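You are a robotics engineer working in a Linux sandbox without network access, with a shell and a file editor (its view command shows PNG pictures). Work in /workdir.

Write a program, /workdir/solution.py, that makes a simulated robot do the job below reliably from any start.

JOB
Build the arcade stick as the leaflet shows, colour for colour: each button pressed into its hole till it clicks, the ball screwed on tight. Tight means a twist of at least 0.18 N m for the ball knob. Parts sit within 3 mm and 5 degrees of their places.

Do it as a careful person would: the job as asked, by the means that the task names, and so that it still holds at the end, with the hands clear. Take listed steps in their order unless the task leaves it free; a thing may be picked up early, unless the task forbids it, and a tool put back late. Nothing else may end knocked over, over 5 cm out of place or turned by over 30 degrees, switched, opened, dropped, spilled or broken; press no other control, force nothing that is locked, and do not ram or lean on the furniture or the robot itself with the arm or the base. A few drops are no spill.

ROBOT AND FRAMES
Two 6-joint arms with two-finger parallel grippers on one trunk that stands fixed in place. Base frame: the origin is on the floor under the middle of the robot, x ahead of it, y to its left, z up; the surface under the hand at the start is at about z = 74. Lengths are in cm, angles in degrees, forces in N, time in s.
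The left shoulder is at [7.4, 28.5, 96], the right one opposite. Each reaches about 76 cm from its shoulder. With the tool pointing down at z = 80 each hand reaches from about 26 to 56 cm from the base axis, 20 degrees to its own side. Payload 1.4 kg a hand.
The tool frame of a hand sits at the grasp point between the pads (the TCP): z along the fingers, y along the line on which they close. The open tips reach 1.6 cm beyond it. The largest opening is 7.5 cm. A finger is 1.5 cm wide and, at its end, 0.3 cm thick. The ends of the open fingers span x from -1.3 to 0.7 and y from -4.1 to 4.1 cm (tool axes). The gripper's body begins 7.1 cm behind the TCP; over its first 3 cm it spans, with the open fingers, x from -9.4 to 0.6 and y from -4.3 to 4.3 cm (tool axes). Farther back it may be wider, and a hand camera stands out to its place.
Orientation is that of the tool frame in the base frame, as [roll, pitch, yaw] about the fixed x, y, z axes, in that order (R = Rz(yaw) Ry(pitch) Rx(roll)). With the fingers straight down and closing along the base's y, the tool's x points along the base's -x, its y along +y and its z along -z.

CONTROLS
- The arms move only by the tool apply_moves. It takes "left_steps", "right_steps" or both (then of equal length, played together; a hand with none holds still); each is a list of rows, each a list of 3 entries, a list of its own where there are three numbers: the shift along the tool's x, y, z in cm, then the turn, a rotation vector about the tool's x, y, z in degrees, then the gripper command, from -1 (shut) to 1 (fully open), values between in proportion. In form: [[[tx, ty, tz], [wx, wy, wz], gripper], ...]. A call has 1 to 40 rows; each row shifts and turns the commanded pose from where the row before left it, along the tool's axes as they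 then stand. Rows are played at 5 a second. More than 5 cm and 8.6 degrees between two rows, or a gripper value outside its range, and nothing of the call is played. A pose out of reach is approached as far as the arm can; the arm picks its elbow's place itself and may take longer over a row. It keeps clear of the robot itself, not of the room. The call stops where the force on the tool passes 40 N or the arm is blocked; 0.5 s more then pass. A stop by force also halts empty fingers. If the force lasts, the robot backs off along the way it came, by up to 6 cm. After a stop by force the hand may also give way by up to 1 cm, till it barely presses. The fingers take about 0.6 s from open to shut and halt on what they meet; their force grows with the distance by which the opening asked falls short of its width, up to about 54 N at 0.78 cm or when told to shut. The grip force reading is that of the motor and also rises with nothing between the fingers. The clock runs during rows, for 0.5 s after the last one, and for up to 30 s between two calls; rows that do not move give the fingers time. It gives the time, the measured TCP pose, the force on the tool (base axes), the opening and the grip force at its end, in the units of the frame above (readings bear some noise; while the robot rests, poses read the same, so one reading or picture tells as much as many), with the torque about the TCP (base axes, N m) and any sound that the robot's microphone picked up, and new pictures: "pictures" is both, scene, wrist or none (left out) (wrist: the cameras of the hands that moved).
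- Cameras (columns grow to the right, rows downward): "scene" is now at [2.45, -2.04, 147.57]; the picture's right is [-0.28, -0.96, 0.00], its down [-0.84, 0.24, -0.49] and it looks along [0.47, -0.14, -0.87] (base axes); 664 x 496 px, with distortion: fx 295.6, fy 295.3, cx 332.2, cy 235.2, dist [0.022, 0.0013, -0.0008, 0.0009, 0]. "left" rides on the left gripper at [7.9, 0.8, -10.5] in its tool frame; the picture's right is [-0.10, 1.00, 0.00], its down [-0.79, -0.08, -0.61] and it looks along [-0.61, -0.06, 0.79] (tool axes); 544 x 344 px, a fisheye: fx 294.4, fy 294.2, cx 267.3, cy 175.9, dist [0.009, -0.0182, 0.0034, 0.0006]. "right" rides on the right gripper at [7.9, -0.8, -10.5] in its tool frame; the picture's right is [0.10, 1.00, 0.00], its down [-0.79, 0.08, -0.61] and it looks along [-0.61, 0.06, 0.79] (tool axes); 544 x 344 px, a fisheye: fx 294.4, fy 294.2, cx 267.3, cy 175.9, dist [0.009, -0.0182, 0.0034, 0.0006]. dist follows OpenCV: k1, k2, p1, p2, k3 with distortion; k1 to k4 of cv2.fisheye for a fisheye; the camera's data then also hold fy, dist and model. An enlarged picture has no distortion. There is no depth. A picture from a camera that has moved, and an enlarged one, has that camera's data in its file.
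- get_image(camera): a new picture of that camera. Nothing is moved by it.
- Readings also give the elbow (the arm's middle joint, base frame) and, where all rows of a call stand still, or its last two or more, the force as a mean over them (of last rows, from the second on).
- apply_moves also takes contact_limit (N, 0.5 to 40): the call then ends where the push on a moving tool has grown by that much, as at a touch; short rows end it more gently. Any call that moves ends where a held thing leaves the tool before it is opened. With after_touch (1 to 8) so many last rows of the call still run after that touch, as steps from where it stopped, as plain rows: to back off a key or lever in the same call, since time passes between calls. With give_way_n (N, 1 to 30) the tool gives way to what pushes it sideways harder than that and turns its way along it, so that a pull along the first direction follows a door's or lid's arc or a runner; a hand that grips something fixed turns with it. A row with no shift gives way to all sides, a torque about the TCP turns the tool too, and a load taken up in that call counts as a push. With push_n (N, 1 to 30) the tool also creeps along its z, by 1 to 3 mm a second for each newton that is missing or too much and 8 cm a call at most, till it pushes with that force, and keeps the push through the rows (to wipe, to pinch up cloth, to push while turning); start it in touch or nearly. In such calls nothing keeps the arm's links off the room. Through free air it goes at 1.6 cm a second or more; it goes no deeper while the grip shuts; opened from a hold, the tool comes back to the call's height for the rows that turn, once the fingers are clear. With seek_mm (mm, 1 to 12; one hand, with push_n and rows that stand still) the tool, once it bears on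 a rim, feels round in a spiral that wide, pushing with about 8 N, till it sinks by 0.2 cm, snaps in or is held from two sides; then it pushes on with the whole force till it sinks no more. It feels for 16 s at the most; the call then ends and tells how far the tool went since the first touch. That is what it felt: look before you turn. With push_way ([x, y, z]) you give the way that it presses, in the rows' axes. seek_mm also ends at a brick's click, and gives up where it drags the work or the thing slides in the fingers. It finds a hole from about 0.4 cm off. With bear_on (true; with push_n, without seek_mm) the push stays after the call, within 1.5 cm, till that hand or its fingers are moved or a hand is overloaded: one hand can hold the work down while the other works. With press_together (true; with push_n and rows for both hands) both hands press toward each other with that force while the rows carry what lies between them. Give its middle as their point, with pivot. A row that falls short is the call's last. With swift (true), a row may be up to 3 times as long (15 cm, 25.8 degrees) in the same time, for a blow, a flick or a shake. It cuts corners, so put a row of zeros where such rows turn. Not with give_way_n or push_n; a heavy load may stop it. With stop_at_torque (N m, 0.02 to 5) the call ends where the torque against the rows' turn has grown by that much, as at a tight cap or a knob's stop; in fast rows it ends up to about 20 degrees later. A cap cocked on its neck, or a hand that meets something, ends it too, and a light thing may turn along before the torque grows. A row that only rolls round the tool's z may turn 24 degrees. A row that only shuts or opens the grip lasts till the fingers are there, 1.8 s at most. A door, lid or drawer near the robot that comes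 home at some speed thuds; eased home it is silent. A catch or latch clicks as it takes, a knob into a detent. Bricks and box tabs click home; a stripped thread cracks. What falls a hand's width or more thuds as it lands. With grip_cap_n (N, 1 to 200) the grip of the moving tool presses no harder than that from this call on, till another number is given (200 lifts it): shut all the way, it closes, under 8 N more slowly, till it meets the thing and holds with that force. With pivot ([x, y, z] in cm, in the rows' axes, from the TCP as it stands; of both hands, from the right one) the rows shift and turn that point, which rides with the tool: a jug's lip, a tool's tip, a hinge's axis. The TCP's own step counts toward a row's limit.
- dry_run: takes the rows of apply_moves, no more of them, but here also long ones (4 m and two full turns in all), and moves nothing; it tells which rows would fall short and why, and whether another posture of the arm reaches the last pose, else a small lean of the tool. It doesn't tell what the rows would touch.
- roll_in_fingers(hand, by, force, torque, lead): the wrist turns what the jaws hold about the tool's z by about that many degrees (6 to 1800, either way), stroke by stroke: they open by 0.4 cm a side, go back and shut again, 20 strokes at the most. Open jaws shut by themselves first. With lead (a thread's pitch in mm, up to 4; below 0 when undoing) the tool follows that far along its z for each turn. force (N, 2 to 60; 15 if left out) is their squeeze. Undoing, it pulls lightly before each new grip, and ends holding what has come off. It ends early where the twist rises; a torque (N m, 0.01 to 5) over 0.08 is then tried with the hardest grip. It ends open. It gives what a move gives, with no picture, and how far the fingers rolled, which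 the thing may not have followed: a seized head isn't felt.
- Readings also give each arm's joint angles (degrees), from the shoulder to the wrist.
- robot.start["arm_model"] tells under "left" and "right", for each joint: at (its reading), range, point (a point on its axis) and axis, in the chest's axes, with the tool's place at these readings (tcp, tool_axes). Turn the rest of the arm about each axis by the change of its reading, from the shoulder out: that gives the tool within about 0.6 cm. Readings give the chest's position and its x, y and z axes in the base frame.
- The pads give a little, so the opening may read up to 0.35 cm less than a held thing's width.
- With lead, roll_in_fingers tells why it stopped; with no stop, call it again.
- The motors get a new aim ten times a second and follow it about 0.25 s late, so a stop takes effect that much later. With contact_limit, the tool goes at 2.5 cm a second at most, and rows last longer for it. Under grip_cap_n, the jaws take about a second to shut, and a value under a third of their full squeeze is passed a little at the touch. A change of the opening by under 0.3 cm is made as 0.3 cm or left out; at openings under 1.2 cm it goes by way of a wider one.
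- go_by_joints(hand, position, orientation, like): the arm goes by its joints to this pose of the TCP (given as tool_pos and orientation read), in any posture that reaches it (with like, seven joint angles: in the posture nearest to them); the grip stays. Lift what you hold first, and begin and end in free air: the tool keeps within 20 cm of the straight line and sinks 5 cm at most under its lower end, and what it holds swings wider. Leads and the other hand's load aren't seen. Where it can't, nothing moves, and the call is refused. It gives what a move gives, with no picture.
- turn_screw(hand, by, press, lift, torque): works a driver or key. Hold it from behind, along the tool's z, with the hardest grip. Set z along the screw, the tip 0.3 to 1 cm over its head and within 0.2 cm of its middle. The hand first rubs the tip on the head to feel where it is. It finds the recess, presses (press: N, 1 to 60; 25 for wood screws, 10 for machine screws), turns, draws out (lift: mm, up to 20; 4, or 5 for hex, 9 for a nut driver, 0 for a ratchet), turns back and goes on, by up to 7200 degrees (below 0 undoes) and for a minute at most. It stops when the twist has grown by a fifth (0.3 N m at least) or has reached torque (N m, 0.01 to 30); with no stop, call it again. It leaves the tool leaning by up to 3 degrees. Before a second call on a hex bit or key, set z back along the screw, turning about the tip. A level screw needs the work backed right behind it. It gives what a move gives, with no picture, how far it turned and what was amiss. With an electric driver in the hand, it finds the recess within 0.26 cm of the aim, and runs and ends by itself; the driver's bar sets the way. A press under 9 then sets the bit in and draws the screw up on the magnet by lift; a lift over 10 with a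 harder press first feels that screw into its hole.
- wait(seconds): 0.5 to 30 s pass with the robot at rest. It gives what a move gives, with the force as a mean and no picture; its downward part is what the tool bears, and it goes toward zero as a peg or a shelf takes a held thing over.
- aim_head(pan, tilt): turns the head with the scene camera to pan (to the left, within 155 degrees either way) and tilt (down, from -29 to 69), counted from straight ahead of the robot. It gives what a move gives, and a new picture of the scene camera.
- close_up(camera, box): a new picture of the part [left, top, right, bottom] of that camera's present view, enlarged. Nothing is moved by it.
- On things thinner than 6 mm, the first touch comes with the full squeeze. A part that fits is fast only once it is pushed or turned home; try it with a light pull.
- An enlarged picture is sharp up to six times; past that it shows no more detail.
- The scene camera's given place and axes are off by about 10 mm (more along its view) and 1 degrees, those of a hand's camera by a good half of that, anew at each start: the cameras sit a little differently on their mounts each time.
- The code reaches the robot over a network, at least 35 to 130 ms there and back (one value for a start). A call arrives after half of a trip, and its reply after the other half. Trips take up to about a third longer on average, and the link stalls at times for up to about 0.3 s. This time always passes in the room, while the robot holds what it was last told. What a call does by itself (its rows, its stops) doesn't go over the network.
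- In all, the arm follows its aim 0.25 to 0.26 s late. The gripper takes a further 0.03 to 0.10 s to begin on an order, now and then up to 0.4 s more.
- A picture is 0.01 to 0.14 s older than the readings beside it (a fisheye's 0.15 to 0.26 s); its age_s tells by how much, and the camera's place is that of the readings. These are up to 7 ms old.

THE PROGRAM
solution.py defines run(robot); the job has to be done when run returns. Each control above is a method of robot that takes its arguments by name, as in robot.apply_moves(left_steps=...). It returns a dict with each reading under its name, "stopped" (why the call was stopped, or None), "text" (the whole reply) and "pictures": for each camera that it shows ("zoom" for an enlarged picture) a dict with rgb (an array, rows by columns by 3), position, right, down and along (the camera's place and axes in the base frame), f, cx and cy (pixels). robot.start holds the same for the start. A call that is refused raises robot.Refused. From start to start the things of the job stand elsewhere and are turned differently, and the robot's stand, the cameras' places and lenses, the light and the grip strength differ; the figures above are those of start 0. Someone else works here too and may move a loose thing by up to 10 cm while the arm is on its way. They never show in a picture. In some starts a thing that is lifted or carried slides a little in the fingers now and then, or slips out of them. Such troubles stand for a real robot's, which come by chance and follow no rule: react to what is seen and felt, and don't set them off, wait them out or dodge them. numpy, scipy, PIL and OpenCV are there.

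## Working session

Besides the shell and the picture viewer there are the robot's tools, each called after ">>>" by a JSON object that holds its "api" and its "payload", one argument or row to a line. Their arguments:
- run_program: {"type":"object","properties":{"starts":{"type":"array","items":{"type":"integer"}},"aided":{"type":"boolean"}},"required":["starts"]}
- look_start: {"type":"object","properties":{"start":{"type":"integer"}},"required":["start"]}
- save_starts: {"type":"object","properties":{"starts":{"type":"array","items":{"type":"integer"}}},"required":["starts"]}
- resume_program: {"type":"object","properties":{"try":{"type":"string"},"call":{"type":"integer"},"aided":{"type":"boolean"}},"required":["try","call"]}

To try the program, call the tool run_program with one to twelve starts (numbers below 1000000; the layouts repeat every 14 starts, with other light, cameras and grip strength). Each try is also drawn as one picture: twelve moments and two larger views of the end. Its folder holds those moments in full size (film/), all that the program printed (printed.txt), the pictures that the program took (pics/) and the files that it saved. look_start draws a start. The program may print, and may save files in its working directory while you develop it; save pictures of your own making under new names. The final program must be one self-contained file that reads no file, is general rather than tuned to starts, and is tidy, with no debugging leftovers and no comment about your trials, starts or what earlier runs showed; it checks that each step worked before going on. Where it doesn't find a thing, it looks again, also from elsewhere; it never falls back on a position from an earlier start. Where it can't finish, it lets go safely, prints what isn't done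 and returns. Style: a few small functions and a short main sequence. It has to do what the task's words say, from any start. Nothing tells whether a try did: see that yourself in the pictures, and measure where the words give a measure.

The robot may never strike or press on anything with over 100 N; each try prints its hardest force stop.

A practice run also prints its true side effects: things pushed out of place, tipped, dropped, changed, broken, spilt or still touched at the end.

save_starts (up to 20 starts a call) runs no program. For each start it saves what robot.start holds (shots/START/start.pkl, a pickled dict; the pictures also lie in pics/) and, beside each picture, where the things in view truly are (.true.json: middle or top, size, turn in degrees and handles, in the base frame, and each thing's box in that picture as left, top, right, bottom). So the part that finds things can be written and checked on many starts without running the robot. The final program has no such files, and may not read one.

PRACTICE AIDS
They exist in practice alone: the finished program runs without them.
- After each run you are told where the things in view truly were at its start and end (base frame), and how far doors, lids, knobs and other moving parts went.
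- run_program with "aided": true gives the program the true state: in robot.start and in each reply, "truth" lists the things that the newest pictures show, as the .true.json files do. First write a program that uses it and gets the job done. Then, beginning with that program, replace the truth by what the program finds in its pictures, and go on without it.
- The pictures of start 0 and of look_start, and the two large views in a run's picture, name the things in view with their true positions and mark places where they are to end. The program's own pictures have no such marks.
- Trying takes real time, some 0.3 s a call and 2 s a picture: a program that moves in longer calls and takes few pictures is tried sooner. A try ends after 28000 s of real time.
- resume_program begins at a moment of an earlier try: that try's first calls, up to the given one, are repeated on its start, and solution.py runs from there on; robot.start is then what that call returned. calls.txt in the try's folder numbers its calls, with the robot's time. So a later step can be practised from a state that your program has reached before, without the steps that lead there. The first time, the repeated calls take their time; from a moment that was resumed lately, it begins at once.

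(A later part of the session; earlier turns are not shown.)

```bash
cd /workdir/dev; cat m4_shape.py m5_scene.py; cat dbg.py e24.py
```

```text
# ---------------------------------------------------------------- parts in pictures

class Shape:
    """A turned part. Its profile runs counter-clockwise, as (radius, height above its foot)."""

    def __init__(self, name, profile, lying=None):
        corners = np.array(profile, float)
        self.name, self.lying = name, lying
        self.radius, self.height = corners.max(0)
        fine = np.vstack([np.linspace(a, b, int(np.linalg.norm(b - a) / 0.12) + 2)[:-1]
                          for a, b in zip(corners, np.roll(corners, -1, 0))])
        along = unit(np.roll(fine, -1, 0) - fine)
        around = np.array([level(a) for a in range(0, 360, 4)])
        self.skin = fine[:, None, :1] * around + fine[:, None, 1:] * UP
        self.normals = along[:, None, 1:] * around - along[:, None, :1] * UP
        before = np.roll(along, 1, 0)
        self.creases = ((before[:, 0] * along[:, 1] - before[:, 1] * along[:, 0] > 0.4) & (fine[:, 0] > 0.05))[:, None]
        self.tangents = np.cross(UP, around) + 0 * self.skin
        solid = cv2.fillPoly(np.zeros((500, 500), np.uint8), [np.int32(corners * 100 + 20)], 1)
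        solid[:, :20] = solid[:, 20:21]
        self.solid = cv2.erode(solid, np.ones((3, 3)))

    def hidden(self, points, eye):
        path = points[:, None] + np.arange(0.04, 4, 0.06)[:, None] * unit(eye - points)[:, None]
        cells = np.clip(np.array([path[..., 2], np.hypot(path[..., 0], path[..., 1])]) * 100 + 20.5, 0, 499)
        return self.solid[tuple(cells.astype(int))].any(1)

    def outline(self, eye):
        """The points where the surface turns away from the eye or has a crease, and their normals."""
        facing = (self.normals * (eye - self.skin)).sum(2, keepdims=True)
        points, normals = [], []
        for axis in (0, 1):
            other = np.roll(facing, 1, axis)
            edge = (facing * other < 0)[..., 0] & (np.hypot(self.skin[..., 0], self.skin[..., 1]) > 0.05)
            share = abs(facing) / (abs(facing) + abs(other) + 1e-9)
            points.append((self.skin + axis * share * (np.roll(self.skin, 1, 1) - self.skin))[edge])
            normals.append((self.normals + share * (np.roll(self.normals, 1, axis) - self.normals))[edge])
        crease = self.creases & (np.minimum(facing, np.roll(facing, 1, 0))[..., 0] > 0.12 * np.linalg.norm(eye))
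        points.append(self.skin[crease])
        normals.append(np.cross(self.tangents[crease], eye - self.skin[crease]))
        points, normals = np.vstack(points), unit(np.vstack(normals))
        even = np.unique(np.floor(points / 0.1 + 0.37), axis=0, return_index=True)[1]
        seen = even[~self.hidden(points[even], eye)]
        return points[seen], normals[seen]

    def face(self, eye):
        """Points spread over the side that the eye sees."""
        squarely = (self.normals * unit(eye - self.skin)).sum(2) > 0.25
        points = self.skin[squarely & (np.hypot(self.skin[..., 0], self.skin[..., 1]) > 0.4)]
        points = points[::len(points) // 150 + 1]
        return points[~self.hidden(points, eye)]

    def resting(self, spot, heading=None):
        """The pose with its middle over a spot of a surface: standing, or lying toward a heading."""
        if heading is None:
            return pose(spot)
        tilt, height = self.lying
        R = turn(UP * heading) @ turn([0, tilt, 0])
        return pose(spot + UP * height - R[:, 2] * self.height / 2, R)

    def tumbled(self, spot):
        """Poses with its middle over a spot of a surface, tilted every way."""
        middle = UP * self.height / 2
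        return [pose(spot + middle, turn(tilt * level(a))) @ pose(-middle)
                for tilt in range(15, 180, 15) for a in np.arange(0, 360, 18 / np.sin(np.radians(tilt)))]

    def flipped(self, T):
        return T @ pose(UP * self.height, turn([180, 0, 0]))


BUTTON = Shape("button", [(0, 0), (1.26, 0), (1.457, 0.24), (1.457, 2.0), (1.65, 2.0), (1.65, 2.22), (1.518, 2.36),
                          (1.29, 2.36), (1.29, 2.2), (1.23, 2.2)]
               + [(1.23 * k, 3.0 - 0.32 * k * k) for k in np.linspace(1, 0, 7)], lying=(83.5, 1.6))
SLEEVE = Shape("sleeve", [(0.465, 0), (0.7, 0), (0.7, 2.6), (0.465, 2.6)], lying=(90, 0.7))
WASHER = Shape("washer", [(0.746, 0), (1.9, 0), (1.9, 0.22), (0.746, 0.22)])
BALL_CENTRE = 1.58  # above the flat about its bore
BALL = Shape("ball", [(0, 0)] + [(1.75 * np.sin(a), BALL_CENTRE - 1.75 * np.cos(a)) for a in np.linspace(0.445, np.pi, 40)])


def rolled(centre, tilt, heading):
    """The pose of a ball that has rolled off its flat toward a heading."""
    return pose(centre, turn(UP * heading) @ turn([0, tilt, 0])) @ pose(-UP * BALL_CENTRE)


class Fingertips:
    """The outer edges of the fingers' ends, in the tool's frame."""
    height = 0.0

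    def __init__(self, width):
        width += 0.21 * (width > 0.5)  # the pads stand proud of the fingers
        edge = np.array([(0.455 - 0.18 * z, z) for z in np.arange(0, 1.41, 0.05)]
                        + [(0.19, 1.45), (0.176, 1.5), (0.148, 1.56), (0.12, 1.605), (0.08, 1.63)])
        self.points = np.vstack([np.insert(edge * [side, 1] + [side * width / 2, 0], 0, 0.55, 1) for side in (-1, 1)])
        self.along = np.vstack([np.insert(np.gradient(edge, axis=0) * [side, 1], 0, 0, 1) for side in (-1, 1)])

    def outline(self, eye):
        return self.points, unit(np.cross(self.along, eye - self.points))


# Per colour: its range of hues and its least strength.
HUES = {"red": (-25, 11, 0.36), "orange": (3, 50, 0.22), "yellow": (33, 70, 0.36),
        "green": (85, 165, 0.36), "blue": (200, 250, 0.36)}


def tinted(rgb, colour):
    """Which of these pixels have the colour."""
    hsv = cv2.cvtColor(np.float32(np.minimum(rgb, 255)).reshape(1, -1, 3), cv2.COLOR_RGB2HSV).reshape(rgb.shape)
    hue, strength, light = np.moveaxis(hsv, -1, 0)
    if colour == "white":
        return (strength < 0.3) & (light > 40)
    low, high, least = HUES[colour]
    return ((hue - low) % 360 < high - low) & (strength > least) & (light > 22)


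def colour_share(view, shape, T, colour):
    """How much of a part at pose T has the colour, leaving out what glare has bleached."""
    points = apply(T, shape.face(apply(inv(T), view.T[:3, 3])))
    uv = view.pixel(points[view.shows(points)])
    if len(uv) == 0:
        return 0.0
    rgb = sample(view.rgb, uv)
    right = tinted(rgb, colour) & view.inside(uv)
    return right.mean() / max((right | (rgb.min(1) < 140)).mean(), 0.08)


def trace(view, shape, T):
    """The outline of a part at pose T: its points, their pixels and the way across it there."""
    camera = inv(T) @ view.T
    points, normals = shape.outline(camera[:3, 3])
    shown = view.shows(apply(T, points))
    points, normals = points[shown], normals[shown]
    return points, view.pixel(points, camera), unit((normals @ camera[:3, :3])[:, :2])


def edge_field(rgb, sigma):
    """The direction of the picture's edges, as the cosine and sine of twice their angle."""
    dy, dx = np.gradient(blur(rgb, max(1.0, sigma / 3)), axis=(0, 1))
    xx, yy, xy = (dx * dx).sum(2), (dy * dy).sum(2), (dx * dy).sum(2)
    return blur(np.dstack([xx - yy, 2 * xy]) / (xx + yy + 12)[..., None], sigma)


def search(view, shape, poses, span, depths=(0,), colour=None):
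    """Slides each pose, at each depth, across the line of sight by up to `span`; gives the likeliest ones first."""
    sight = poses[0][:3, 3] - view.T[:3, 3]
    side = unit(np.cross(sight, view.T[:3, 1]))
    steps = np.arange(-span, span + 0.01, 0.1)
    shifts = np.array(list(itertools.product(steps, steps, depths))) @ [side, unit(np.cross(sight, side)), unit(sight)]
    field = edge_field(view.rgb, 0.05 * view.f / np.linalg.norm(sight))
    tint = np.float32(tinted(view.rgb, colour)) if colour else None
    found = []
    for T in poses:
        points, _, across = (a[::2] for a in trace(view, shape, T))
        doubled = np.c_[across[:, 0] ** 2 - across[:, 1] ** 2, 2 * across[:, 0] * across[:, 1]]
        uv = view.pixel(apply(T, points) + shifts[:, None])
        score = ((sample(field, uv) * doubled).sum(2) * view.inside(uv)).mean(1)
        if colour:
            face = apply(T, shape.face(apply(inv(T), view.T[:3, 3]))[::4])
            score += 0.3 * sample(tint, view.pixel(face + shifts[:, None])).mean(1)
        best = score.reshape(-1, len(depths)).argmax(0) * len(depths) + np.arange(len(depths))
        found += [(score[k], shifted(T, shifts[k])) for k in best]
    return [T for _, T in sorted(found, key=lambda pair: -pair[0])]


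def find_edges(image, uv, across, reach):
    """Looks `reach` pixels to either side of each pixel for the strongest sharp step of colour."""
    steps = np.arange(-reach - 4.5, reach + 4.6, 0.5)
    line = sample(image, uv[:, None] + steps[:, None] * across[:, None])
    slope, steps = np.linalg.norm(line[:, 4:] - line[:, :-4], axis=2), steps[9:-9]
    far_low, low, top, high, far_high = (slope[:, 7 + k:][:, :len(steps)] for k in (-7, -1, 0, 1, 7))
    peak = (top >= low) & (top >= high) & (top > 7) & (top > 1.8 * np.minimum(far_low, far_high))
    best = np.arange(len(uv)), (peak * top * (1 - 0.6 * (steps / (reach + 0.1)) ** 2)).argmax(1)
    offset = steps + 0.25 * np.clip((high - low) / (2 * top - low - high + 1e-6), -1, 1)
    return uv + offset[best][:, None] * across, peak.any(1)


def fit_part(view, shape, T, doubt):
    """Moves a part's pose till its outline fits; also tells what share of the outline does."""
    image, middle = blur(view.rgb, 0.8), pose(UP * shape.height / 2)
    per_cm = view.f / np.linalg.norm(T[:3, 3] - view.T[:3, 3])
    x, doubt = np.zeros(6), np.array(doubt, float)

    def moved(x):
        tilt = (x[3:] * doubt[3:]) @ T[:3, :3] * [1, 1, 0]
        return pose(x[:3] * doubt[:3]) @ T @ middle @ pose(R=turn(tilt)) @ inv(middle)

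    for reach in np.maximum(per_cm * np.array([0.12, 0.09, 0.06, 0.04]), 2).round():
        points, uv, across = trace(view, shape, moved(x))
        found, good = find_edges(image, uv, across, reach)
        good &= view.inside(uv)

        def misses(x):
            return ((view.pixel(apply(moved(x), points)) - found) * across).sum(1)[good]

        x = least_squares(lambda x: np.r_[soft(misses(x) / (0.15 * reach + 0.1)), x], x, max_nfev=10).x
    return moved(x), (abs(misses(x)) < max(0.8, 0.03 * per_cm)).sum() / max(len(points), 30)


def best_fit(view, shape, colour, poses, span, depths, doubt):
    """The pose within `span` of one of these (the likeliest first), and the shares of its outline and face that fit."""
    def distance(T):
        return np.linalg.norm(apply(T, UP * shape.height / 2) - view.T[:3, 3])

    guesses = search(view, shape, poses[:1], span, (0,), colour) + search(view, shape, poses, span, depths, colour)[:10]
    fits = [fit_part(view, shape, T, doubt) for T in guesses]
    T, share = max(fits, key=lambda fit: fit[1] - 0.1 * abs(distance(fit[0]) - distance(poses[0])))
    return T, share, colour_share(view, shape, T, colour)


def see(view, shape, colour, poses, span, depths=(0,), doubt=(0.4, 0.4, 0.4, 2, 2, 2)):
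    """The pose of a part that is about at one of these poses, or None."""
    T, share, tint = best_fit(view, shape, colour, poses, span, depths, doubt)
    least_share, least_tint = (0.47, 0.7) if colour == "white" else (0.55, 0.3)
    return T if share > (least_share if tint > least_tint else 1 if shape is BUTTON else 0.8) else None


# ---------------------------------------------------------------- the head's camera

BUTTON_COLOURS = ("red", "yellow", "green", "white")
BOARD_MIDDLE, BOARD_HALF = np.array([-0.8, 0.0]), np.array([16.0, 27.5])
CELL = 0.15  # the size of a cell in the map of the table


class Part:
    def __init__(self, shape, colour, T):
        self.shape, self.colour, self.T = shape, colour, T

    def __str__(self):
        return f"{self.colour} {self.shape.name}"

    @property
    def middle(self):
        return apply(self.T, UP * self.shape.height / 2)

    @property
    def likenesses(self):
        """The poses that look the same: sleeve and washer have no top or bottom."""
        return [self.T, self.shape.flipped(self.T)] if self.shape in (SLEEVE, WASHER) else [self.T]


def floor_z(point):
    """The height of what lies under a point: the case, the board or the table."""
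    if (abs(point[:2]) < CASE_HALF).all():
        return 0.0
    return BOARD_Z if (abs(point[:2] - BOARD_MIDDLE) < BOARD_HALF + 0.5).all() else TABLE_Z


def grounded(view, uv, height):
    """Where the thing at this pixel is, if it is that high above what it rests on."""
    for z in (0.0, BOARD_Z, TABLE_Z):
        point = view.on_plane(uv, z + height)
        if floor_z(point) >= z:
            return point


def grid(xs, ys, step):
    return np.stack(np.meshgrid(np.arange(*xs, step), np.arange(*ys, step), 0.0, indexing="ij"), -1)[:, :, 0]


def best_match(image, templates):
    """The score, the index and the corner of the template (with its mask) that matches best."""
    found = []
    for index, (template, mask) in enumerate(templates):
        match = np.nan_to_num(cv2.matchTemplate(image, template, cv2.TM_CCOEFF_NORMED, mask=np.uint8(mask)), posinf=0)
        found.append((match.max(), index, np.unravel_index(match.argmax(), match.shape)))
    return max(found)


class Head:
    """The scene camera. It is used while the arms are parked."""

    def __init__(self, robot):
        self.robot, self.lens, self.to_case = robot, None, None
        self.aims = itertools.cycle(((0, 50), (-20, 45), (20, 45), (0, 60)))

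    def turn(self):
        pan, tilt = next(self.aims)
        self.lens = self.robot.aim_head(pan=pan, tilt=tilt)["pictures"]["scene"]

    def find_case(self, filled):
        """Finds the case where it last was or, failing that, anywhere; gives a close view of it."""
        for attempt in range(self.to_case is None, 6):
            if attempt > 1:
                self.turn()
            if attempt:
                self.to_case = inv(self.guess_case(filled))
            view = self.look(np.zeros(3), 11)
            if attempt:
                swing_to_panel(view, 2.25, filled)
            if fit_panel(view, (3, 3)) > 360:
                self.to_case = view.T @ inv(camera_pose(self.lens))
                return view
        raise Trouble("the case was not found")

    def guess_case(self, filled):
        """About where the case is, in the base frame."""
        view = View(self.robot.get_image(camera="scene")["pictures"]["scene"])
        table, window = grid((25, 100), (-55, 55), 0.3) + UP * (74 - TABLE_Z), grid((-15, 15), (-15, 15), 0.3)
        turns = turn(np.outer(np.arange(-45, 46, 3), UP))
        panels = [panel_colours(window @ R, filled) for R in turns]
        _, index, corner = best_match(sample(view.rgb, view.pixel(table)), [(blur(c, 0.8), m) for c, m in panels])
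        return pose(table[corner] - window[0, 0], turns[index])

    def look(self, point, half_angle):
        T = self.to_case @ camera_pose(self.lens)
        view = enlarge(self.robot, "scene", self.lens, apply(inv(T), point), half_angle)
        view.T = T
        return view

    def read_leaflet(self):
        """The buttons' colours, hole by hole, from the drawing that shows the stick from above."""
        window, scales = grid((-4.5, 4.5), (-6, 6), 0.07), np.arange(0.3, 0.41, 0.015)
        drawings = []
        for scale in scales:
            points = window / scale
            disc = np.linalg.norm(points[..., None, :] - HOLES, axis=-1).min(-1) < 1.5
            paper = (abs(points[..., :2]) > CASE_HALF + [0.4, 0]).any(-1)
            drawings.append((np.float32(disc | paper), (abs(points[..., :2]) < CASE_HALF + [2, 0.8]).all(-1)))
        sheet = np.array([(0.3, 0, 0.92), (0, 1, 0), (0, 0, 0)]) * [[1.1], [1], [1]]
        for half_angle in (12, 18, 28):
            middle = np.array([24.5, -13.0, -2.5])
            view = self.look(middle, half_angle)
            flat = sample(view.rgb, view.pixel(middle + grid((-half_angle, half_angle), (-1.5 * half_angle, 1.5 * half_angle), 0.07) @ sheet))
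            score, index, corner = best_match(flat.max(2), drawings)
            spots = np.int32(corner + (HOLES * scales[index] - window[0, 0])[:, :2] / 0.07)
            shares = np.array([[tinted(flat[r - 3:r + 4, c - 3:c + 4], colour).mean() for colour in BUTTON_COLOURS]
                               for r, c in spots])
            if score > 0.6 and (shares.max(1) > 0.7).all():
                return [BUTTON_COLOURS[k] for k in shares.argmax(1)]
        raise Trouble("the leaflet could not be read")


def patchiness(mask, least_cells):
    """How much of a part's size the mask fills about each cell, leaving out specks and wide stretches."""
    disc = cv2.getStructuringElement(cv2.MORPH_ELLIPSE, (least_cells, least_cells))
    mask = np.float32(cv2.morphologyEx(np.uint8(mask), cv2.MORPH_OPEN, disc))
    return blur(mask, 1.0 / CELL) * (blur(mask, 2.5 / CELL) < 0.5)


def roundness(field, radius):
    """How well the edges about each cell follow a circle."""
    x, y, _ = np.moveaxis(grid((-2.4, 2.41), (-2.4, 2.41), CELL), -1, 0)
    weight = np.exp(-((np.hypot(x, y) - radius) / 0.1) ** 2)
    kernels = np.float32(np.array([y * y - x * x, 2 * x * y]) * weight / weight.sum() / radius ** 2)
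    return sum(cv2.filter2D(field[..., k], -1, kernels[k]) for k in (0, 1))


def survey(eye):
    """Everything on the table that could be a part, the likeliest first: its score (over 1 if clear), colour and place.

    Strong colours give a part away; the pale parts are also told by their round outline.
    """
    view = eye.look(np.array([-18.0, 0, TABLE_Z]), 34)
    uv = view.pixel(grid((-43, 16), (-52, 52), CELL) + UP * (TABLE_Z + 2))
    rgb = sample(view.rgb, uv)
    field, rgb = edge_field(rgb, 0.5), blur(np.minimum(rgb, 255), 0.7)
    around = cv2.medianBlur(np.uint8(rgb), 81) + 1.0
    whiteness = tinted(rgb, "white") * rgb.min(2) / around.mean(2)
    scores = {colour: patchiness(tinted(rgb, colour), 4) / 0.22 for colour in ("red", "yellow", "green")}
    scores["blue"] = patchiness(tinted(rgb, "blue") | tinted(100 * rgb / around, "blue"), 4) / 0.08
    scores["orange"] = (roundness(field, WASHER.radius) + roundness(field, 0.75)) / 1.6
    scores["white"] = np.maximum(patchiness(whiteness > 1.3, 9) / 0.3,
                                 roundness(field, 1.62) / 0.65 * (blur(np.float32(whiteness > 0.85), 0.7 / CELL) > 0.6))
    blobs = []
    for colour, score in scores.items():
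        peaks = (score > 0.7) & (score == cv2.dilate(score, np.ones((25, 25)))) & view.inside(uv, 8)
        blobs += [(s, colour, grounded(view, pixel, 1.8)) for s, pixel in zip(score[peaks], uv[peaks])]
    return sorted(blobs, key=lambda blob: -blob[0])


def find_bore(view, centre, supposed):
    """The way from the ball's centre to its bore: as the picture shows it by a dark spot, or else as supposed."""
    sight = unit(view.T[:3, 3] - centre)
    side = unit(np.cross(sight, view.T[:3, 1]))
    u, v, _ = grid((-1, 1), (-1, 1), 0.035).reshape(-1, 3).T
    u, v = (a[np.hypot(u, v) < 0.99] for a in (u, v))
    ways = np.c_[u, v, np.sqrt(1 - u * u - v * v)] @ [side, np.cross(sight, side), sight]
    light, near = sample(view.rgb.max(2), view.pixel(centre + 1.6 * ways)), ways @ ways.T
    inner, outer = (zone @ light / zone.sum(1) for zone in (near > 0.985, abs(near - 0.95) < 0.02))
    return ways[(inner / outer).argmin()] if (inner / outer).min() < 0.55 else supposed


def inspect(eye, shape, colour, point, bore):
    """The loose part near this point, seen from close up, or None. A ball that shows no bore has it toward `bore`."""
    view, spot = eye.look(point, 9), np.r_[point[:2], floor_z(point)]
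    poses = [shape.resting(spot)] + [shape.resting(spot, a) for a in range(0, 360, 6) if shape.lying]
    T = see(view, shape, colour, poses, 1.2, doubt=(0.2, 0.2, 0.2, 0.2, 0.2, 8))
    if T is None:
        if shape is not BUTTON:
            return None
        T, share, tint = best_fit(view, shape, colour, shape.tumbled(spot), 1.2, (0,), (0.3, 0.3, 0.3, 8, 8, 8))
        if share < 0.56 or tint < 0.7:
            return None
    if shape is BALL:
        centre = apply(T, UP * BALL_CENTRE)
        bore = find_bore(view, centre, bore)
        centre = grounded(view, view.pixel(centre), BALL_CENTRE if bore[2] < -0.99 else BALL.radius)
        return Part(shape, colour, rolled(centre, angle(bore, -UP), heading_of(-bore)))
    middle = Part(shape, colour, T).middle
    height = shape.height / 2 + 0.8 * (shape is WASHER) if abs(T[2, 2]) > 0.9 else shape.lying[1]
    return Part(shape, colour, shifted(T, grounded(view, view.pixel(middle), height) - middle))




# ---- debugging
import pickle,traceback,time,builtins,os
np.set_printoptions(precision=2,suppress=True,linewidth=220)
LOG=[];_f=None;G={'n':0,'t':0,'C':None,'last':None}
def say(*a):
    global _f
    if _f is None: _f=open('dbg.txt','w')
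    builtins.print(*a,file=_f,flush=True)
def print(*a):
    say('>>>',*a,*G.pop('pr',[]))
    if not str(a[0]).startswith('Setback'): builtins.print(*a)
def keep(tag,view=None,**kw):
    if view is not None:
        kw.update(rgb=view.rgb.astype(np.uint8),f=view.f,centre=view.centre,T=view.T.copy(),jaws=view.jaws)
    LOG.append(tag)
    pickle.dump(dict(tag=tag,**kw),open(f'k{len(LOG):03d}_{tag}.pkl','wb'));return len(LOG)
def notes(r): return [l for l in r['text'].split('\n') if not l.startswith(('left_','right_','left joints','right joints','chest','head','t:'))]
class Spy:
    def __init__(s,r): s.r=r;s.start=r.start;s.Refused=r.Refused
    def __getattr__(s,name):
        def f(**kw):
            r=getattr(s.r,name)(**kw);G['n']+=1;G['t']=r.get('t',G['t'])
            if 'truth' in r: G['last']=r['truth']
            if name not in('get_image','aim_head','close_up'):
                n=[l[:200] for l in notes(r) if not l.startswith('stops so far')]
                if n: say('   !!',G['n'],name,n)
            return r
        return f
def true(name,near):
    if not G['last'] or G['C'] is None: return ''
    c=[t for t in G['last'] if 'case' in t['name']]
    if c: G['C']=pose(np.r_[c[0]['centre'][:2],80],turn(UP*(c[0]['yaw']+90)))
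    L=[(apply(inv(G['C']),t['centre']),t.get('tilt'),t.get('yaw')) for t in G['last'] if name in t['name']]
    return min(L,key=lambda t:np.linalg.norm(t[0]-near)) if L else ''
def wrap(name,before=None,after=None,owner=None):
    f=getattr(owner,name) if owner else globals()[name]
    def g(*a,**k):
        if before: before(*a,**k)
        r=f(*a,**k)
        if after: after(r,*a,**k)
        return r
    setattr(owner,name,g) if owner else globals().__setitem__(name,g)
def st(a): return f'tool {a.tool[:3,3]} dq {a.sent-a.q} F {a.reply[a.side+"_force"]} w {a.width} {a.reply[a.side+"_grasp_force"]}'
def _see(r,view,shape,colour,poses,span,depths,doubt):
    T,share,tint=r;m=apply(T,UP*shape.height/2);import sys;who=sys._getframe(2).f_code.co_name
    if who=='see':
        who=sys._getframe(3).f_code.co_name;ok=share>((.47 if colour=='white' else 0.55) if tint>(0.7 if colour=='white' else 0.3) else 1 if shape is BUTTON else .8)
    elif who=='inspect': ok=share>.55 and tint>.7;who='tumbled'
    else: ok=share>(.38 if tint>.6 else .52)
    n=keep(who,view,P=T,shape=shape.name,colour=colour,poses=poses,a=(span,depths,doubt),k={})
    say(f'    k{n} {who} {colour} {shape.name}','OK' if ok else 'none',f'{share:.2f} {tint:.2f}',m,'d',m-apply(poses[0],UP*shape.height/2),f'tilt {angle(T[:3,2],UP):.1f}',true(shape.name,m))
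wrap('best_fit',after=_see)
def _fp0(view,*a): G['T']=view.T
def _fp(r,view,*a):
    import sys;who=sys._getframe(2).f_code.co_name;n=keep(who,view) if who=='find_panel' or r<300 else 0
    if who!='calibrate' or r<320: say(f'    k{n} {who} marks',r,'cam z',round(view.T[2,3],1),to_vector(view.T@inv(G['T'])) if who=='find_case' else '')
wrap('fit_panel',before=_fp0,after=_fp)
wrap('find_panel',after=lambda r,a,p:say('      offset',apply(a.offset,p)-p,to_vector(a.offset)[3:]))
wrap('survey',after=lambda r,eye:say('    survey',*[f'{c[0]}({p[0]:.0f},{p[1]:.0f}){s:.1f}' for s,c,p in r]))
wrap('plan',after=lambda r,*a,**k:say('  plan',r[0].side,'lean',round(angle(inv(r[1])[:3,2],-UP)),'from',r[2][:3,3],'to',None if r[3] is None else (r[3][:3,3],r[3][:3,2])))
wrap('find_bore',after=lambda r,v,c,s:say('    bore',r,round(angle(r,-UP)),'supposed',s))
wrap('pick',after=lambda r,a,*x:say('    picked',st(a)))
_feel=feel_down
def feel_down(a,goal,*x):
    G['fd']=(goal,[],a.borne);r='EXC'
    try:
        r=_feel(a,goal,*x);return r
    finally:
        say('    feel',r if r=='EXC' else round(r,2),len(G['fd'][1]),'foot',(a.tool@a.hold)[:3,3]-goal,'|',*G['fd'][1][:-1]);G['fd']=None
def _s0(*a): G['nudges']=0
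def _s1(r,a,T,tol):
    if G['nudges']>7: say('      settle',G['nudges'],T[:3,3]-a.tool[:3,3])
wrap('settle',before=_s0,after=_s1,owner=Arm)
def _wu(r,q,f): G['force']=-f[2]
wrap('wind_up',after=_wu)
def _pl(r,a,path,*x,**k):
    G['nudges']=G.get('nudges',0)+1;F=G.pop('force',0)
    if G.get('fd'):
        e=(a.tool@a.hold)[:3,3]-G['fd'][0];G['fd'][1].append(f'{e[2]:.1f}{"w" if len(path)>1 else ""}({10*np.hypot(*e[:2]):.1f}'+(f',{F:g}:{a.borne-G["fd"][2]:.0f})' if F else ')'))
    elif F: G.setdefault('pr',[]).append(f'{F:.0f}:{a.borne:.0f}{apply(a.tool,(.45,0,1.6)).round(1)}');G['pa']=a
    if len(path)>4: G['sk']=f'{a.twist} {st(a)}'
wrap('play',after=_pl,owner=Arm)
def _pr(r,arms,hole,posts): say('  press',G['pa'].side,round(angle(G['pa'].tool[:3,2],-UP)),hole,*G.pop('pr'))
wrap('press',after=_pr)
wrap('twist',after=lambda r,a,t,g:say(f'    stroke {r:.2f}',len(t),g,G['sk']))
wrap('widest_stroke',after=lambda r,*a:say('  stroke',r[0].side,len(r[1]),round(angle(r[1][0][:3,2],-UP))))
def _ck(j,shape,colour,seat):
    say(f'== {colour} {shape.name} {seat} call {G["n"]} t {G["t"]} wall {time.time()-G["w"]:.0f}')
    skip=('robot','reply','lens','aims')
    pickle.dump(dict(n=G['n'],C=G['C'],arms=[{k:v for k,v in vars(a).items() if k not in skip} for a in j.arms],to_case=j.head.to_case,
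        lens={k:v for k,v in j.head.lens.items()},fitted=[(p.shape.name,p.colour,p.T) for p in j.fitted],posts=j.posts,colours=G['colours']),open(f'ck{G["n"]}.pkl','wb'))
wrap('bring',before=_ck,owner=Job)
def _pp(r,j):
    G['colours']=r;say('leaflet',r,'case',inv(j.head.to_case)[:3,3])
    for a in j.arms: say(' ',a.side,len(a.sightings),a.errors[:6])
wrap('prepare',after=_pp,owner=Job)
def resume(robot,f):
    d=pickle.load(open('/workdir/runs/'+f,'rb'));j=Job.__new__(Job);j.arms=[];G.update(n=d['n'],C=d['C'],colours=d['colours'])
    for v in d['arms']:
        a=Arm.__new__(Arm);a.aim_known=True;a.__dict__.update(v);a.aim=v.get('aim',forward(a.sent));a.robot=robot;a.lens=robot.get_image(camera=a.side)['pictures'][a.side];a.read(robot.wait(seconds=.5));j.arms.append(a)
    h=j.head=Head.__new__(Head);h.robot=robot;h.to_case=d['to_case'];h.lens=d['lens'];h.aims=itertools.cycle(((-20,45),(20,45),(0,60),(0,50)))
    j.fitted=[Part(globals()[n.upper()],c,T) for n,c,T in d['fitted']];j.posts=d['posts'];j.bore=-UP;return j
def rest_of(j,upto=11):
    steps=[lambda c=c,h=h:j.fit_button(c,h) for c,h in zip(G['colours'],HOLES)]+[lambda:j.slip_on(SLEEVE,'blue'),lambda:j.slip_on(WASHER,'orange'),lambda:j.fit_ball('blue')]
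    for s in steps[len(j.fitted):upto]: s()
    print('done')
main=run
def run(robot):
    G['w']=time.time();c=[t for t in robot.start.get('truth',[]) if 'case' in t['name']]
    if c: G['C']=pose(np.r_[c[0]['centre'][:2],80],turn(UP*(c[0]['yaw']+90)))
    try: main(Spy(robot))
    except Exception: print(traceback.format_exc())
    say('end call',G['n'],'t',G['t'],'wall',round(time.time()-G['w']))
def main(robot):
    j=Job(robot);j.prepare()
    j.slip_on(SLEEVE,'blue')
    j.step_back();parts=j.find(WASHER,'orange')
    spots=[s for s in free_spots(j.posts) if s[2]<0 and s[0]>-27][:6]
    c,arm,hold,T,stop=first_leg(j.arms,parts[0],STICK,[pose(s) for s in spots],apart_from(parts[0],j.posts),0)
    part=Part(WASHER,'orange',T);P=apart_from(part,j.posts);pick(arm,part,hold,P);arm.offset=np.eye(4)
    for s in spots:
        try: stop=best_spin(arm,pose(s+UP*.8),arm.hold,5.5,P);break
        except Trouble: pass
    put_down(arm,part,stop)
    j.slip_on(WASHER,'orange');print('washer on')
    j.bore=UP;j.bring(BALL,'blue',STICK);print('on');j.step_back()
```

```bash
cd /workdir/runs; cut -c1-330 041_start93/dbg.txt | sed -n '1,200p' | grep -v "^    survey" | head -90
```

```text
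    k0 find_case marks 451 cam z 68.6 [ 0.37  0.02 -0.12  0.67 -0.25  0.91]
leaflet ['red', 'yellow', 'green', 'white', 'green', 'red', 'white', 'yellow'] case [68.43  7.68 80.12]
  left 4 [-0.58  0.13 -0.05  1.45 -0.32 -2.63]
  right 4 [-0.57  0.24 -0.13 -1.36  0.04 -3.33]
== blue sleeve [0.  7.8 0. ] call 46 t 66.1 wall 117
    k0 find_case marks 450 cam z 68.6 [-0.01 -0.01  0.03  0.01  0.05  0.  ]
    k1 seated blue sleeve none 0.25 0.38 [0.   7.81 1.41] d [0.   0.01 0.21] tilt 1.0 (array([-21.8,  -1. ,  -4.7]), 0, -119.0)
    k2 inspect blue sleeve none 0.39 1.00 [ -2.79 -20.17  -4.16] d [ 0.3  -0.66 -0.36] tilt 89.9 (array([-21.8,  -1. ,  -4.7]), 0, -119.0)
    k3 inspect blue sleeve OK 0.95 0.91 [-21.78  -0.92  -4.74] d [ 0.25 -0.1  -0.04] tilt 0.1 (array([-21.8,  -1. ,  -4.7]), 0, -119.0)
  plan left lean 40 from [-21.81  -0.93  -6.  ] to None
    k4 find_part blue sleeve OK 0.99 0.82 [-22.06  -0.98  -4.68] d [-0.25 -0.05  0.02] tilt 0.3 (array([-21.8,  -1. ,  -4.7]), 0, -119.0)
    k5 find_part blue sleeve OK 0.88 0.71 [-21.8   -0.94  -4.7 ] d [ 0.01 -0.01  0.  ] tilt 0.4 (array([-21.8,  -1. ,  -4.7]), 0, -119.0)
    picked tool [-22.71  -0.8   -3.7 ] dq [-0.04  0.48  0.12 -0.26  0.09  0.05] F [-3.6, 3.2, 2.7] w 1.29 18.7
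    k6 find_panel marks 366 cam z 11.0 
      offset [0.   0.03 0.03] [-0.03  0.11  0.07]
    k7 find_hold blue sleeve OK 0.97 0.83 [0.   7.4  7.31] d [-0.04  0.02 -0.02] tilt 2.8 (array([-0.1,  7.4,  7.3]), 1, -126.0)
    k8 find_panel marks 384 cam z 8.8 
      offset [ 0.03  0.04 -0.05] [-0.06  0.15 -0.01]
    k9 find_hold blue sleeve OK 0.97 0.81 [0.06 7.88 5.64] d [-0.   -0.    0.01] tilt 0.8 (array([0. , 7.9, 5.6]), 1, -126.0)
    feel 0.1 30 foot [ 0.04 -0.    0.09] | 2.7(1.9) 2.7(1.5) 2.8(1.1) 2.8(0.8) 2.4(1.0,0.5:1) 2.6(1.0) 2.4(1.4,0.5:0) 2.5(1.6) 2.0(0.6,0.5:0) 2.1(1.0) 1.8(0.3) 1.8(0.2) 1.6(1.0,0.5:0) 1.7(0.7) 1.7(0.8,0.5:1) 1.2(2.0,1:1) 1.4(0.9,0.5:1) 1.3(1.2,1:2) 1.1(2.0,1.5:1) 1.0(0.8,1:0) 0.9(1.1,0.5:2) 1.0(0.7) 0.6(0.4,0.5:-0) 0.5(0.6) 0.5(
    k0 find_case marks 450 cam z 68.6 [ 0.    0.   -0.    0.    0.    0.01]
    k10 seated blue sleeve OK 0.77 0.94 [0.   7.81 1.27] d [0.   0.01 0.07] tilt 1.3 (array([0. , 7.8, 1.2]), 0, -126.0)
    k0 find_case marks 450 cam z 68.6 [-0. -0.  0. -0.  0. -0.]
    k11 inspect orange washer OK 0.88 1.00 [-6.86 23.99 -4.05] d [0.39 0.26 0.94] tilt 0.1 (array([-6.8, 24. , -4.2]), 0, -90.0)
    k12 find_part orange washer OK 0.99 0.88 [-7.04 24.03 -4.16] d [-0.29 -0.03  0.03] tilt 0.3 (array([-6.8, 24. , -4.2]), 0, -90.0)
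    k13 find_part orange washer OK 0.99 0.38 [-6.81 24.05 -4.18] d [-0.06 -0.    0.01] tilt 0.1 (array([-6.8, 24. , -4.2]), 0, -90.0)
    feel 0.07 5 foot [ 0.   -0.06  0.06] | 1.0(0.5) 0.6(0.4) 0.3(0.5) 0.1(0.6)
    picked tool [-7.49 23.89 -3.27] dq [-0.21  0.68 -0.06 -0.2   0.33 -0.16] F [-1.1, 0.5, 1.3] w 3.66 22.4
    feel 1.41 12 foot [0.59 0.05 1.54] | 2.5(0.8) 2.3(0.5) 1.9(0.4) 1.6(0.9) 1.5(0.9) 1.4(1.2) 1.4(3.7) 1.4(4.8) 1.4(4.8,0.5:2) 1.4(4.4,1:1) 1.4(4.6,1.5:-2)
== orange washer [0.  7.8 0. ] call 146 t 180.8 wall 346
    k0 find_case marks 450 cam z 68.7 [ 0.  0. -0.  0.  0.  0.]
    k14 seated orange washer none 0.23 0.00 [-0.    7.81 -0.02] d [-0.    0.01 -0.13] tilt 2.6 (array([-19. ,  24. ,  -5.9]), 0, -91.0)
    k15 inspect orange washer OK 0.93 1.00 [-19.23  23.92  -5.5 ] d [0.54 0.38 0.39] tilt 0.1 (array([-19. ,  24. ,  -5.9]), 0, -91.0)
  plan left lean 40 from [-19.48  23.73  -5.2 ] to None
    k16 find_part orange washer OK 0.91 0.92 [-19.42  24.11  -5.85] d [ 0.07  0.38 -0.76] tilt 0.4 (array([-19. ,  24. ,  -5.9]), 0, -91.0)
    k17 find_part orange washer OK 0.86 0.81 [-19.54  23.7   -5.1 ] d [-0.05 -0.03 -0.01] tilt 0.2 (array([-19. ,  24. ,  -5.9]), 0, -91.0)
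    feel 0.65 8 foot [0.04 0.05 0.74] | 0.7(0.6) 0.7(0.6) 0.7(0.6) 0.7(0.5) 0.7(0.5,0.5:8) 0.7(0.4,1:8) 0.7(0.5,1.5:7)
    picked tool [-20.27  23.78  -3.53] dq [0.42 1.36 0.27 1.35 0.   0.39] F [-0.7, -0.4, 4.5] w 3.7 22.5
    k18 find_panel marks 368 cam z 10.5 
      offset [0.04 0.05 0.05] [-0.05  0.05 -0.  ]
    k19 find_hold orange washer OK 1.00 1.00 [0.14 8.08 6.61] d [-0.    0.02 -0.05] tilt 1.0 (array([0.2, 8. , 6.5]), 1, -106.0)
    k20 find_panel marks 373 cam z 8.5 
      offset [0.05 0.07 0.02] [-0.02  0.05  0.02]
    k21 find_hold orange washer OK 0.99 0.97 [0.   7.76 4.48] d [ 0. -0. -0.] tilt 0.6 (array([0.1, 7.7, 4.4]), 1, -106.0)
    feel 0.74 30 foot [-0.03  0.03  0.87] | 2.8(0.6) 2.9(0.8) 2.4(1.0) 2.3(0.9) 2.0(0.6) 2.0(1.6) 1.5(0.7) 1.5(0.9) 1.4(2.6) 1.2(3.1) 1.2(3.4) 1.2(3.0,0.5:2) 1.2(2.8) 0.9(0.5,0.5:1) 0.9(0.8) 0.9(0.8,0.5:2) 0.9(0.6,1:1) 0.9(0.4,1.5:2) 0.8(2.1,2:0) 0.8(2.1,1.5:0) 0.8(2.1,2:2) 0.7(2.0,2.5:2) 0.8w(1.2,2.5:2) 0.8w(1.2,2.5:3) 0.7w(1.3
    k0 find_case marks 442 cam z 68.6 [-0.01  0.   -0.    0.01 -0.02  0.04]
    k22 seated orange washer none 0.25 0.12 [0.01 7.79 0.03] d [ 0.01 -0.01 -0.08] tilt 2.5 (array([0. , 7.8, 2.2]), 33, -116.0)
    k23 inspect orange washer none 0.16 0.00 [ 1.28 -9.68  0.62] d [0.86 0.7  0.51] tilt 0.1 (array([0. , 7.8, 2.2]), 33, -116.0)
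    k24 inspect orange washer none 0.26 0.00 [-2.45 -9.6   0.8 ] d [0.99 0.09 0.69] tilt 0.2 (array([0. , 7.8, 2.2]), 33, -116.0)
    k25 inspect orange washer none 0.22 0.48 [-12.67   3.29  -4.28] d [0.97 0.21 0.71] tilt 0.1 (array([0. , 7.8, 2.2]), 33, -116.0)
    k26 inspect orange washer none 0.19 0.00 [-21.7   -6.01  -5.28] d [ 0.64 -0.22  0.61] tilt 0.0 (array([0. , 7.8, 2.2]), 33, -116.0)
    k27 inspect orange washer none 0.23 0.00 [ 2.08 -6.5   0.99] d [0.83 0.29 0.88] tilt 0.2 (array([0. , 7.8, 2.2]), 33, -116.0)
    k28 inspect orange washer none 0.15 0.00 [0.68 1.12 0.87] d [0.82 0.18 0.76] tilt 0.0 (array([0. , 7.8, 2.2]), 33, -116.0)
    k29 inspect orange washer none 0.21 0.00 [ 1.81 -2.46  0.98] d [0.71 0.88 0.87] tilt 0.1 (array([0. , 7.8, 2.2]), 33, -116.0)
    k30 inspect orange washer none 0.17 0.57 [-25.57 -20.4   -5.55] d [ 0.82 -0.33  0.34] tilt 0.1 (array([0. , 7.8, 2.2]), 33, -116.0)
    k31 inspect orange washer none 0.25 0.00 [-22.27  -7.07  -5.2 ] d [ 0.77 -0.89  0.69] tilt 0.6 (array([0. , 7.8, 2.2]), 33, -116.0)
    k32 inspect orange washer none 0.31 0.33 [-26.71 -21.46  -4.88] d [ 0.4  -0.94  1.01] tilt 0.4 (array([0. , 7.8, 2.2]), 33, -116.0)
    k33 inspect orange washer none 0.33 0.00 [ -5.65 -27.61  -3.7 ] d [ 0.33 -0.57  1.29] tilt 0.2 (array([0. , 7.8, 2.2]), 33, -116.0)
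    k34 inspect orange washer none 0.25 0.29 [-13.91   2.01  -3.98] d [ 0.6  -0.79  1.01] tilt 0.3 (array([0. , 7.8, 2.2]), 33, -116.0)
    k35 inspect orange washer none 0.43 0.55 [-20.51 -17.57  -5.01] d [ 0.41 -0.83  0.88] tilt 0.3 (array([0. , 7.8, 2.2]), 33, -116.0)
    k36 inspect orange washer none 0.21 0.00 [-23.9   -5.65  -6.15] d [-0.41  0.17 -0.26] tilt 0.1 (array([0. , 7.8, 2.2]), 33, -116.0)
>>> Setback: no loose orange washer is in sight. 2:6[-19.5  23.8  -5. ]
    k37 find_case marks 269 cam z 63.9 [ 0.11 -0.14  0.22 -0.13 -4.83  0.14]
    k0 find_case marks 444 cam z 69.5 [ 0.25  0.19  0.12  0.52 -0.34  1.01]
    k38 seated orange washer none 0.28 0.11 [0.01 7.77 0.03] d [ 0.01 -0.03 -0.08] tilt 3.2 (array([0. , 7.8, 2.2]), 33, -116.0)
    k39 inspect orange washer none 0.24 0.00 [  1.39 -10.16   0.89] d [0.9  0.33 0.78] tilt 0.2 (array([0. , 7.8, 2.2]), 33, -116.0)
    k40 inspect orange washer none 0.19 0.36 [-12.77   3.33  -4.32] d [0.87 0.28 0.67] tilt 0.0 (array([0. , 7.8, 2.2]), 33, -116.0)
    k41 inspect orange washer none 0.18 0.54 [-25.58 -20.48  -5.58] d [ 0.82 -0.26  0.31] tilt 0.0 (array([0. , 7.8, 2.2]), 33, -116.0)
    k42 inspect orange washer none 0.17 0.39 [-19.59 -16.3   -5.2 ] d [0.79 0.01 0.69] tilt 0.2 (array([0. , 7.8, 2.2]), 33, -116.0)
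    k43 inspect orange washer none 0.22 0.00 [-2.78  1.19  0.87] d [ 0.88 -0.07  0.76] tilt 0.1 (array([0. , 7.8, 2.2]), 33, -116.0)
    k44 inspect orange washer none 0.17 0.01 [0.39 0.18 0.86] d [ 0.73 -0.52  0.75] tilt 0.2 (array([0. , 7.8, 2.2]), 33, -116.0)
    k45 inspect orange washer none 0.18 0.00 [-21.63  -5.9   -5.41] d [ 0.71 -0.12  0.48] tilt 0.1 (array([0. , 7.8, 2.2]), 33, -116.0)
    k46 inspect orange washer none 0.18 0.00 [ 1.89 -2.53  0.83] d [0.57 0.77 0.72] tilt 0.0 (array([0. , 7.8, 2.2]), 33, -116.0)
    k47 inspect orange washer none 0.31 0.00 [-21.88  -7.43  -5.17] d [ 0.7  -0.79  0.72] tilt 0.7 (array([0. , 7.8, 2.2]), 33, -116.0)
    k48 inspect orange washer none 0.28 0.00 [ -4.98 -28.14  -3.7 ] d [ 0.4  -0.5   1.29] tilt 0.1 (array([0. , 7.8, 2.2]), 33, -116.0)
    k49 inspect orange washer none 0.33 0.34 [-26.29 -21.91  -4.87] d [ 0.37 -0.79  1.02] tilt 0.3 (array([0. , 7.8, 2.2]), 33, -116.0)
    k50 inspect orange washer none 0.25 0.28 [-13.47   1.67  -3.94] d [ 0.59 -0.83  1.05] tilt 0.4 (array([0. , 7.8, 2.2]), 33, -116.0)
    k51 inspect orange washer none 0.30 0.51 [-20.16 -17.73  -4.83] d [ 0.47 -0.54  1.06] tilt 0.3 (array([0. , 7.8, 2.2]), 33, -116.0)
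    k52 inspect orange washer none 0.17 0.69 [-28.52 -18.09  -4.48] d [ 0.41 -0.75  1.41] tilt 0.0 (array([0. , 7.8, 2.2]), 33, -116.0)
    k53 inspect orange washer none 0.22 0.00 [-23.65  -5.48  -6.24] d [-0.46  0.19 -0.35] tilt 0.0 (array([0. , 7.8, 2.2]), 33, -116.0)
>>> Setback: no loose orange washer is in sight.
    k0 find_case marks 444 cam z 69.4 [-0.37  0.09 -0.51  0.12  0.34  0.  ]
    k54 seated orange washer none 0.28 0.12 [-0.    7.8   0.02] d [-0.    0.   -0.09] tilt 3.2 (array([0. , 7.8, 2.2]), 33, -116.0)
    k55 inspect orange washer none 0.00 0.00 [-0.55 -9.5  -0.89] d [-1.02  0.78 -1.  ] tilt 0.0 (array([0. , 7.8, 2.2]), 33, -116.0)
    k56 inspect orange washer none 0.22 0.40 [-12.8    2.99  -4.22] d [ 0.84 -0.12  0.77] tilt 0.1 (array([0. , 7.8, 2.2]), 33, -116.0)
    k57 inspect orange washer none 0.15 0.34 [-19.32 -16.42  -5.42] d [ 1.06 -0.09  0.47] tilt 0.0 (array([0. , 7.8, 2.2]), 33, -116.0)
    k58 inspect orange washer none 0.18 0.46 [-25.51 -20.58  -5.59] d [ 0.89 -0.49  0.3 ] tilt 0.1 (array([0. , 7.8, 2.2]), 33, -116.0)
    k59 inspect orange washer none 0.00 0.00 [-1.12  1.48 -0.8 ] d [-1.05  0.57 -0.91] tilt 0.0 (array([0. , 7.8, 2.2]), 33, -116.0)
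    k60 inspect orange washer none 0.22 0.00 [ 1.88 -2.44  0.79] d [0.85 0.79 0.68] tilt 0.0 (array([0. , 7.8, 2.2]), 33, -116.0)
    k61 inspect orange washer none 0.19 0.00 [-21.61  -6.04  -5.35] d [ 0.73 -0.24  0.54] tilt 0.0 (array([0. , 7.8, 2.2]), 33, -116.0)
```

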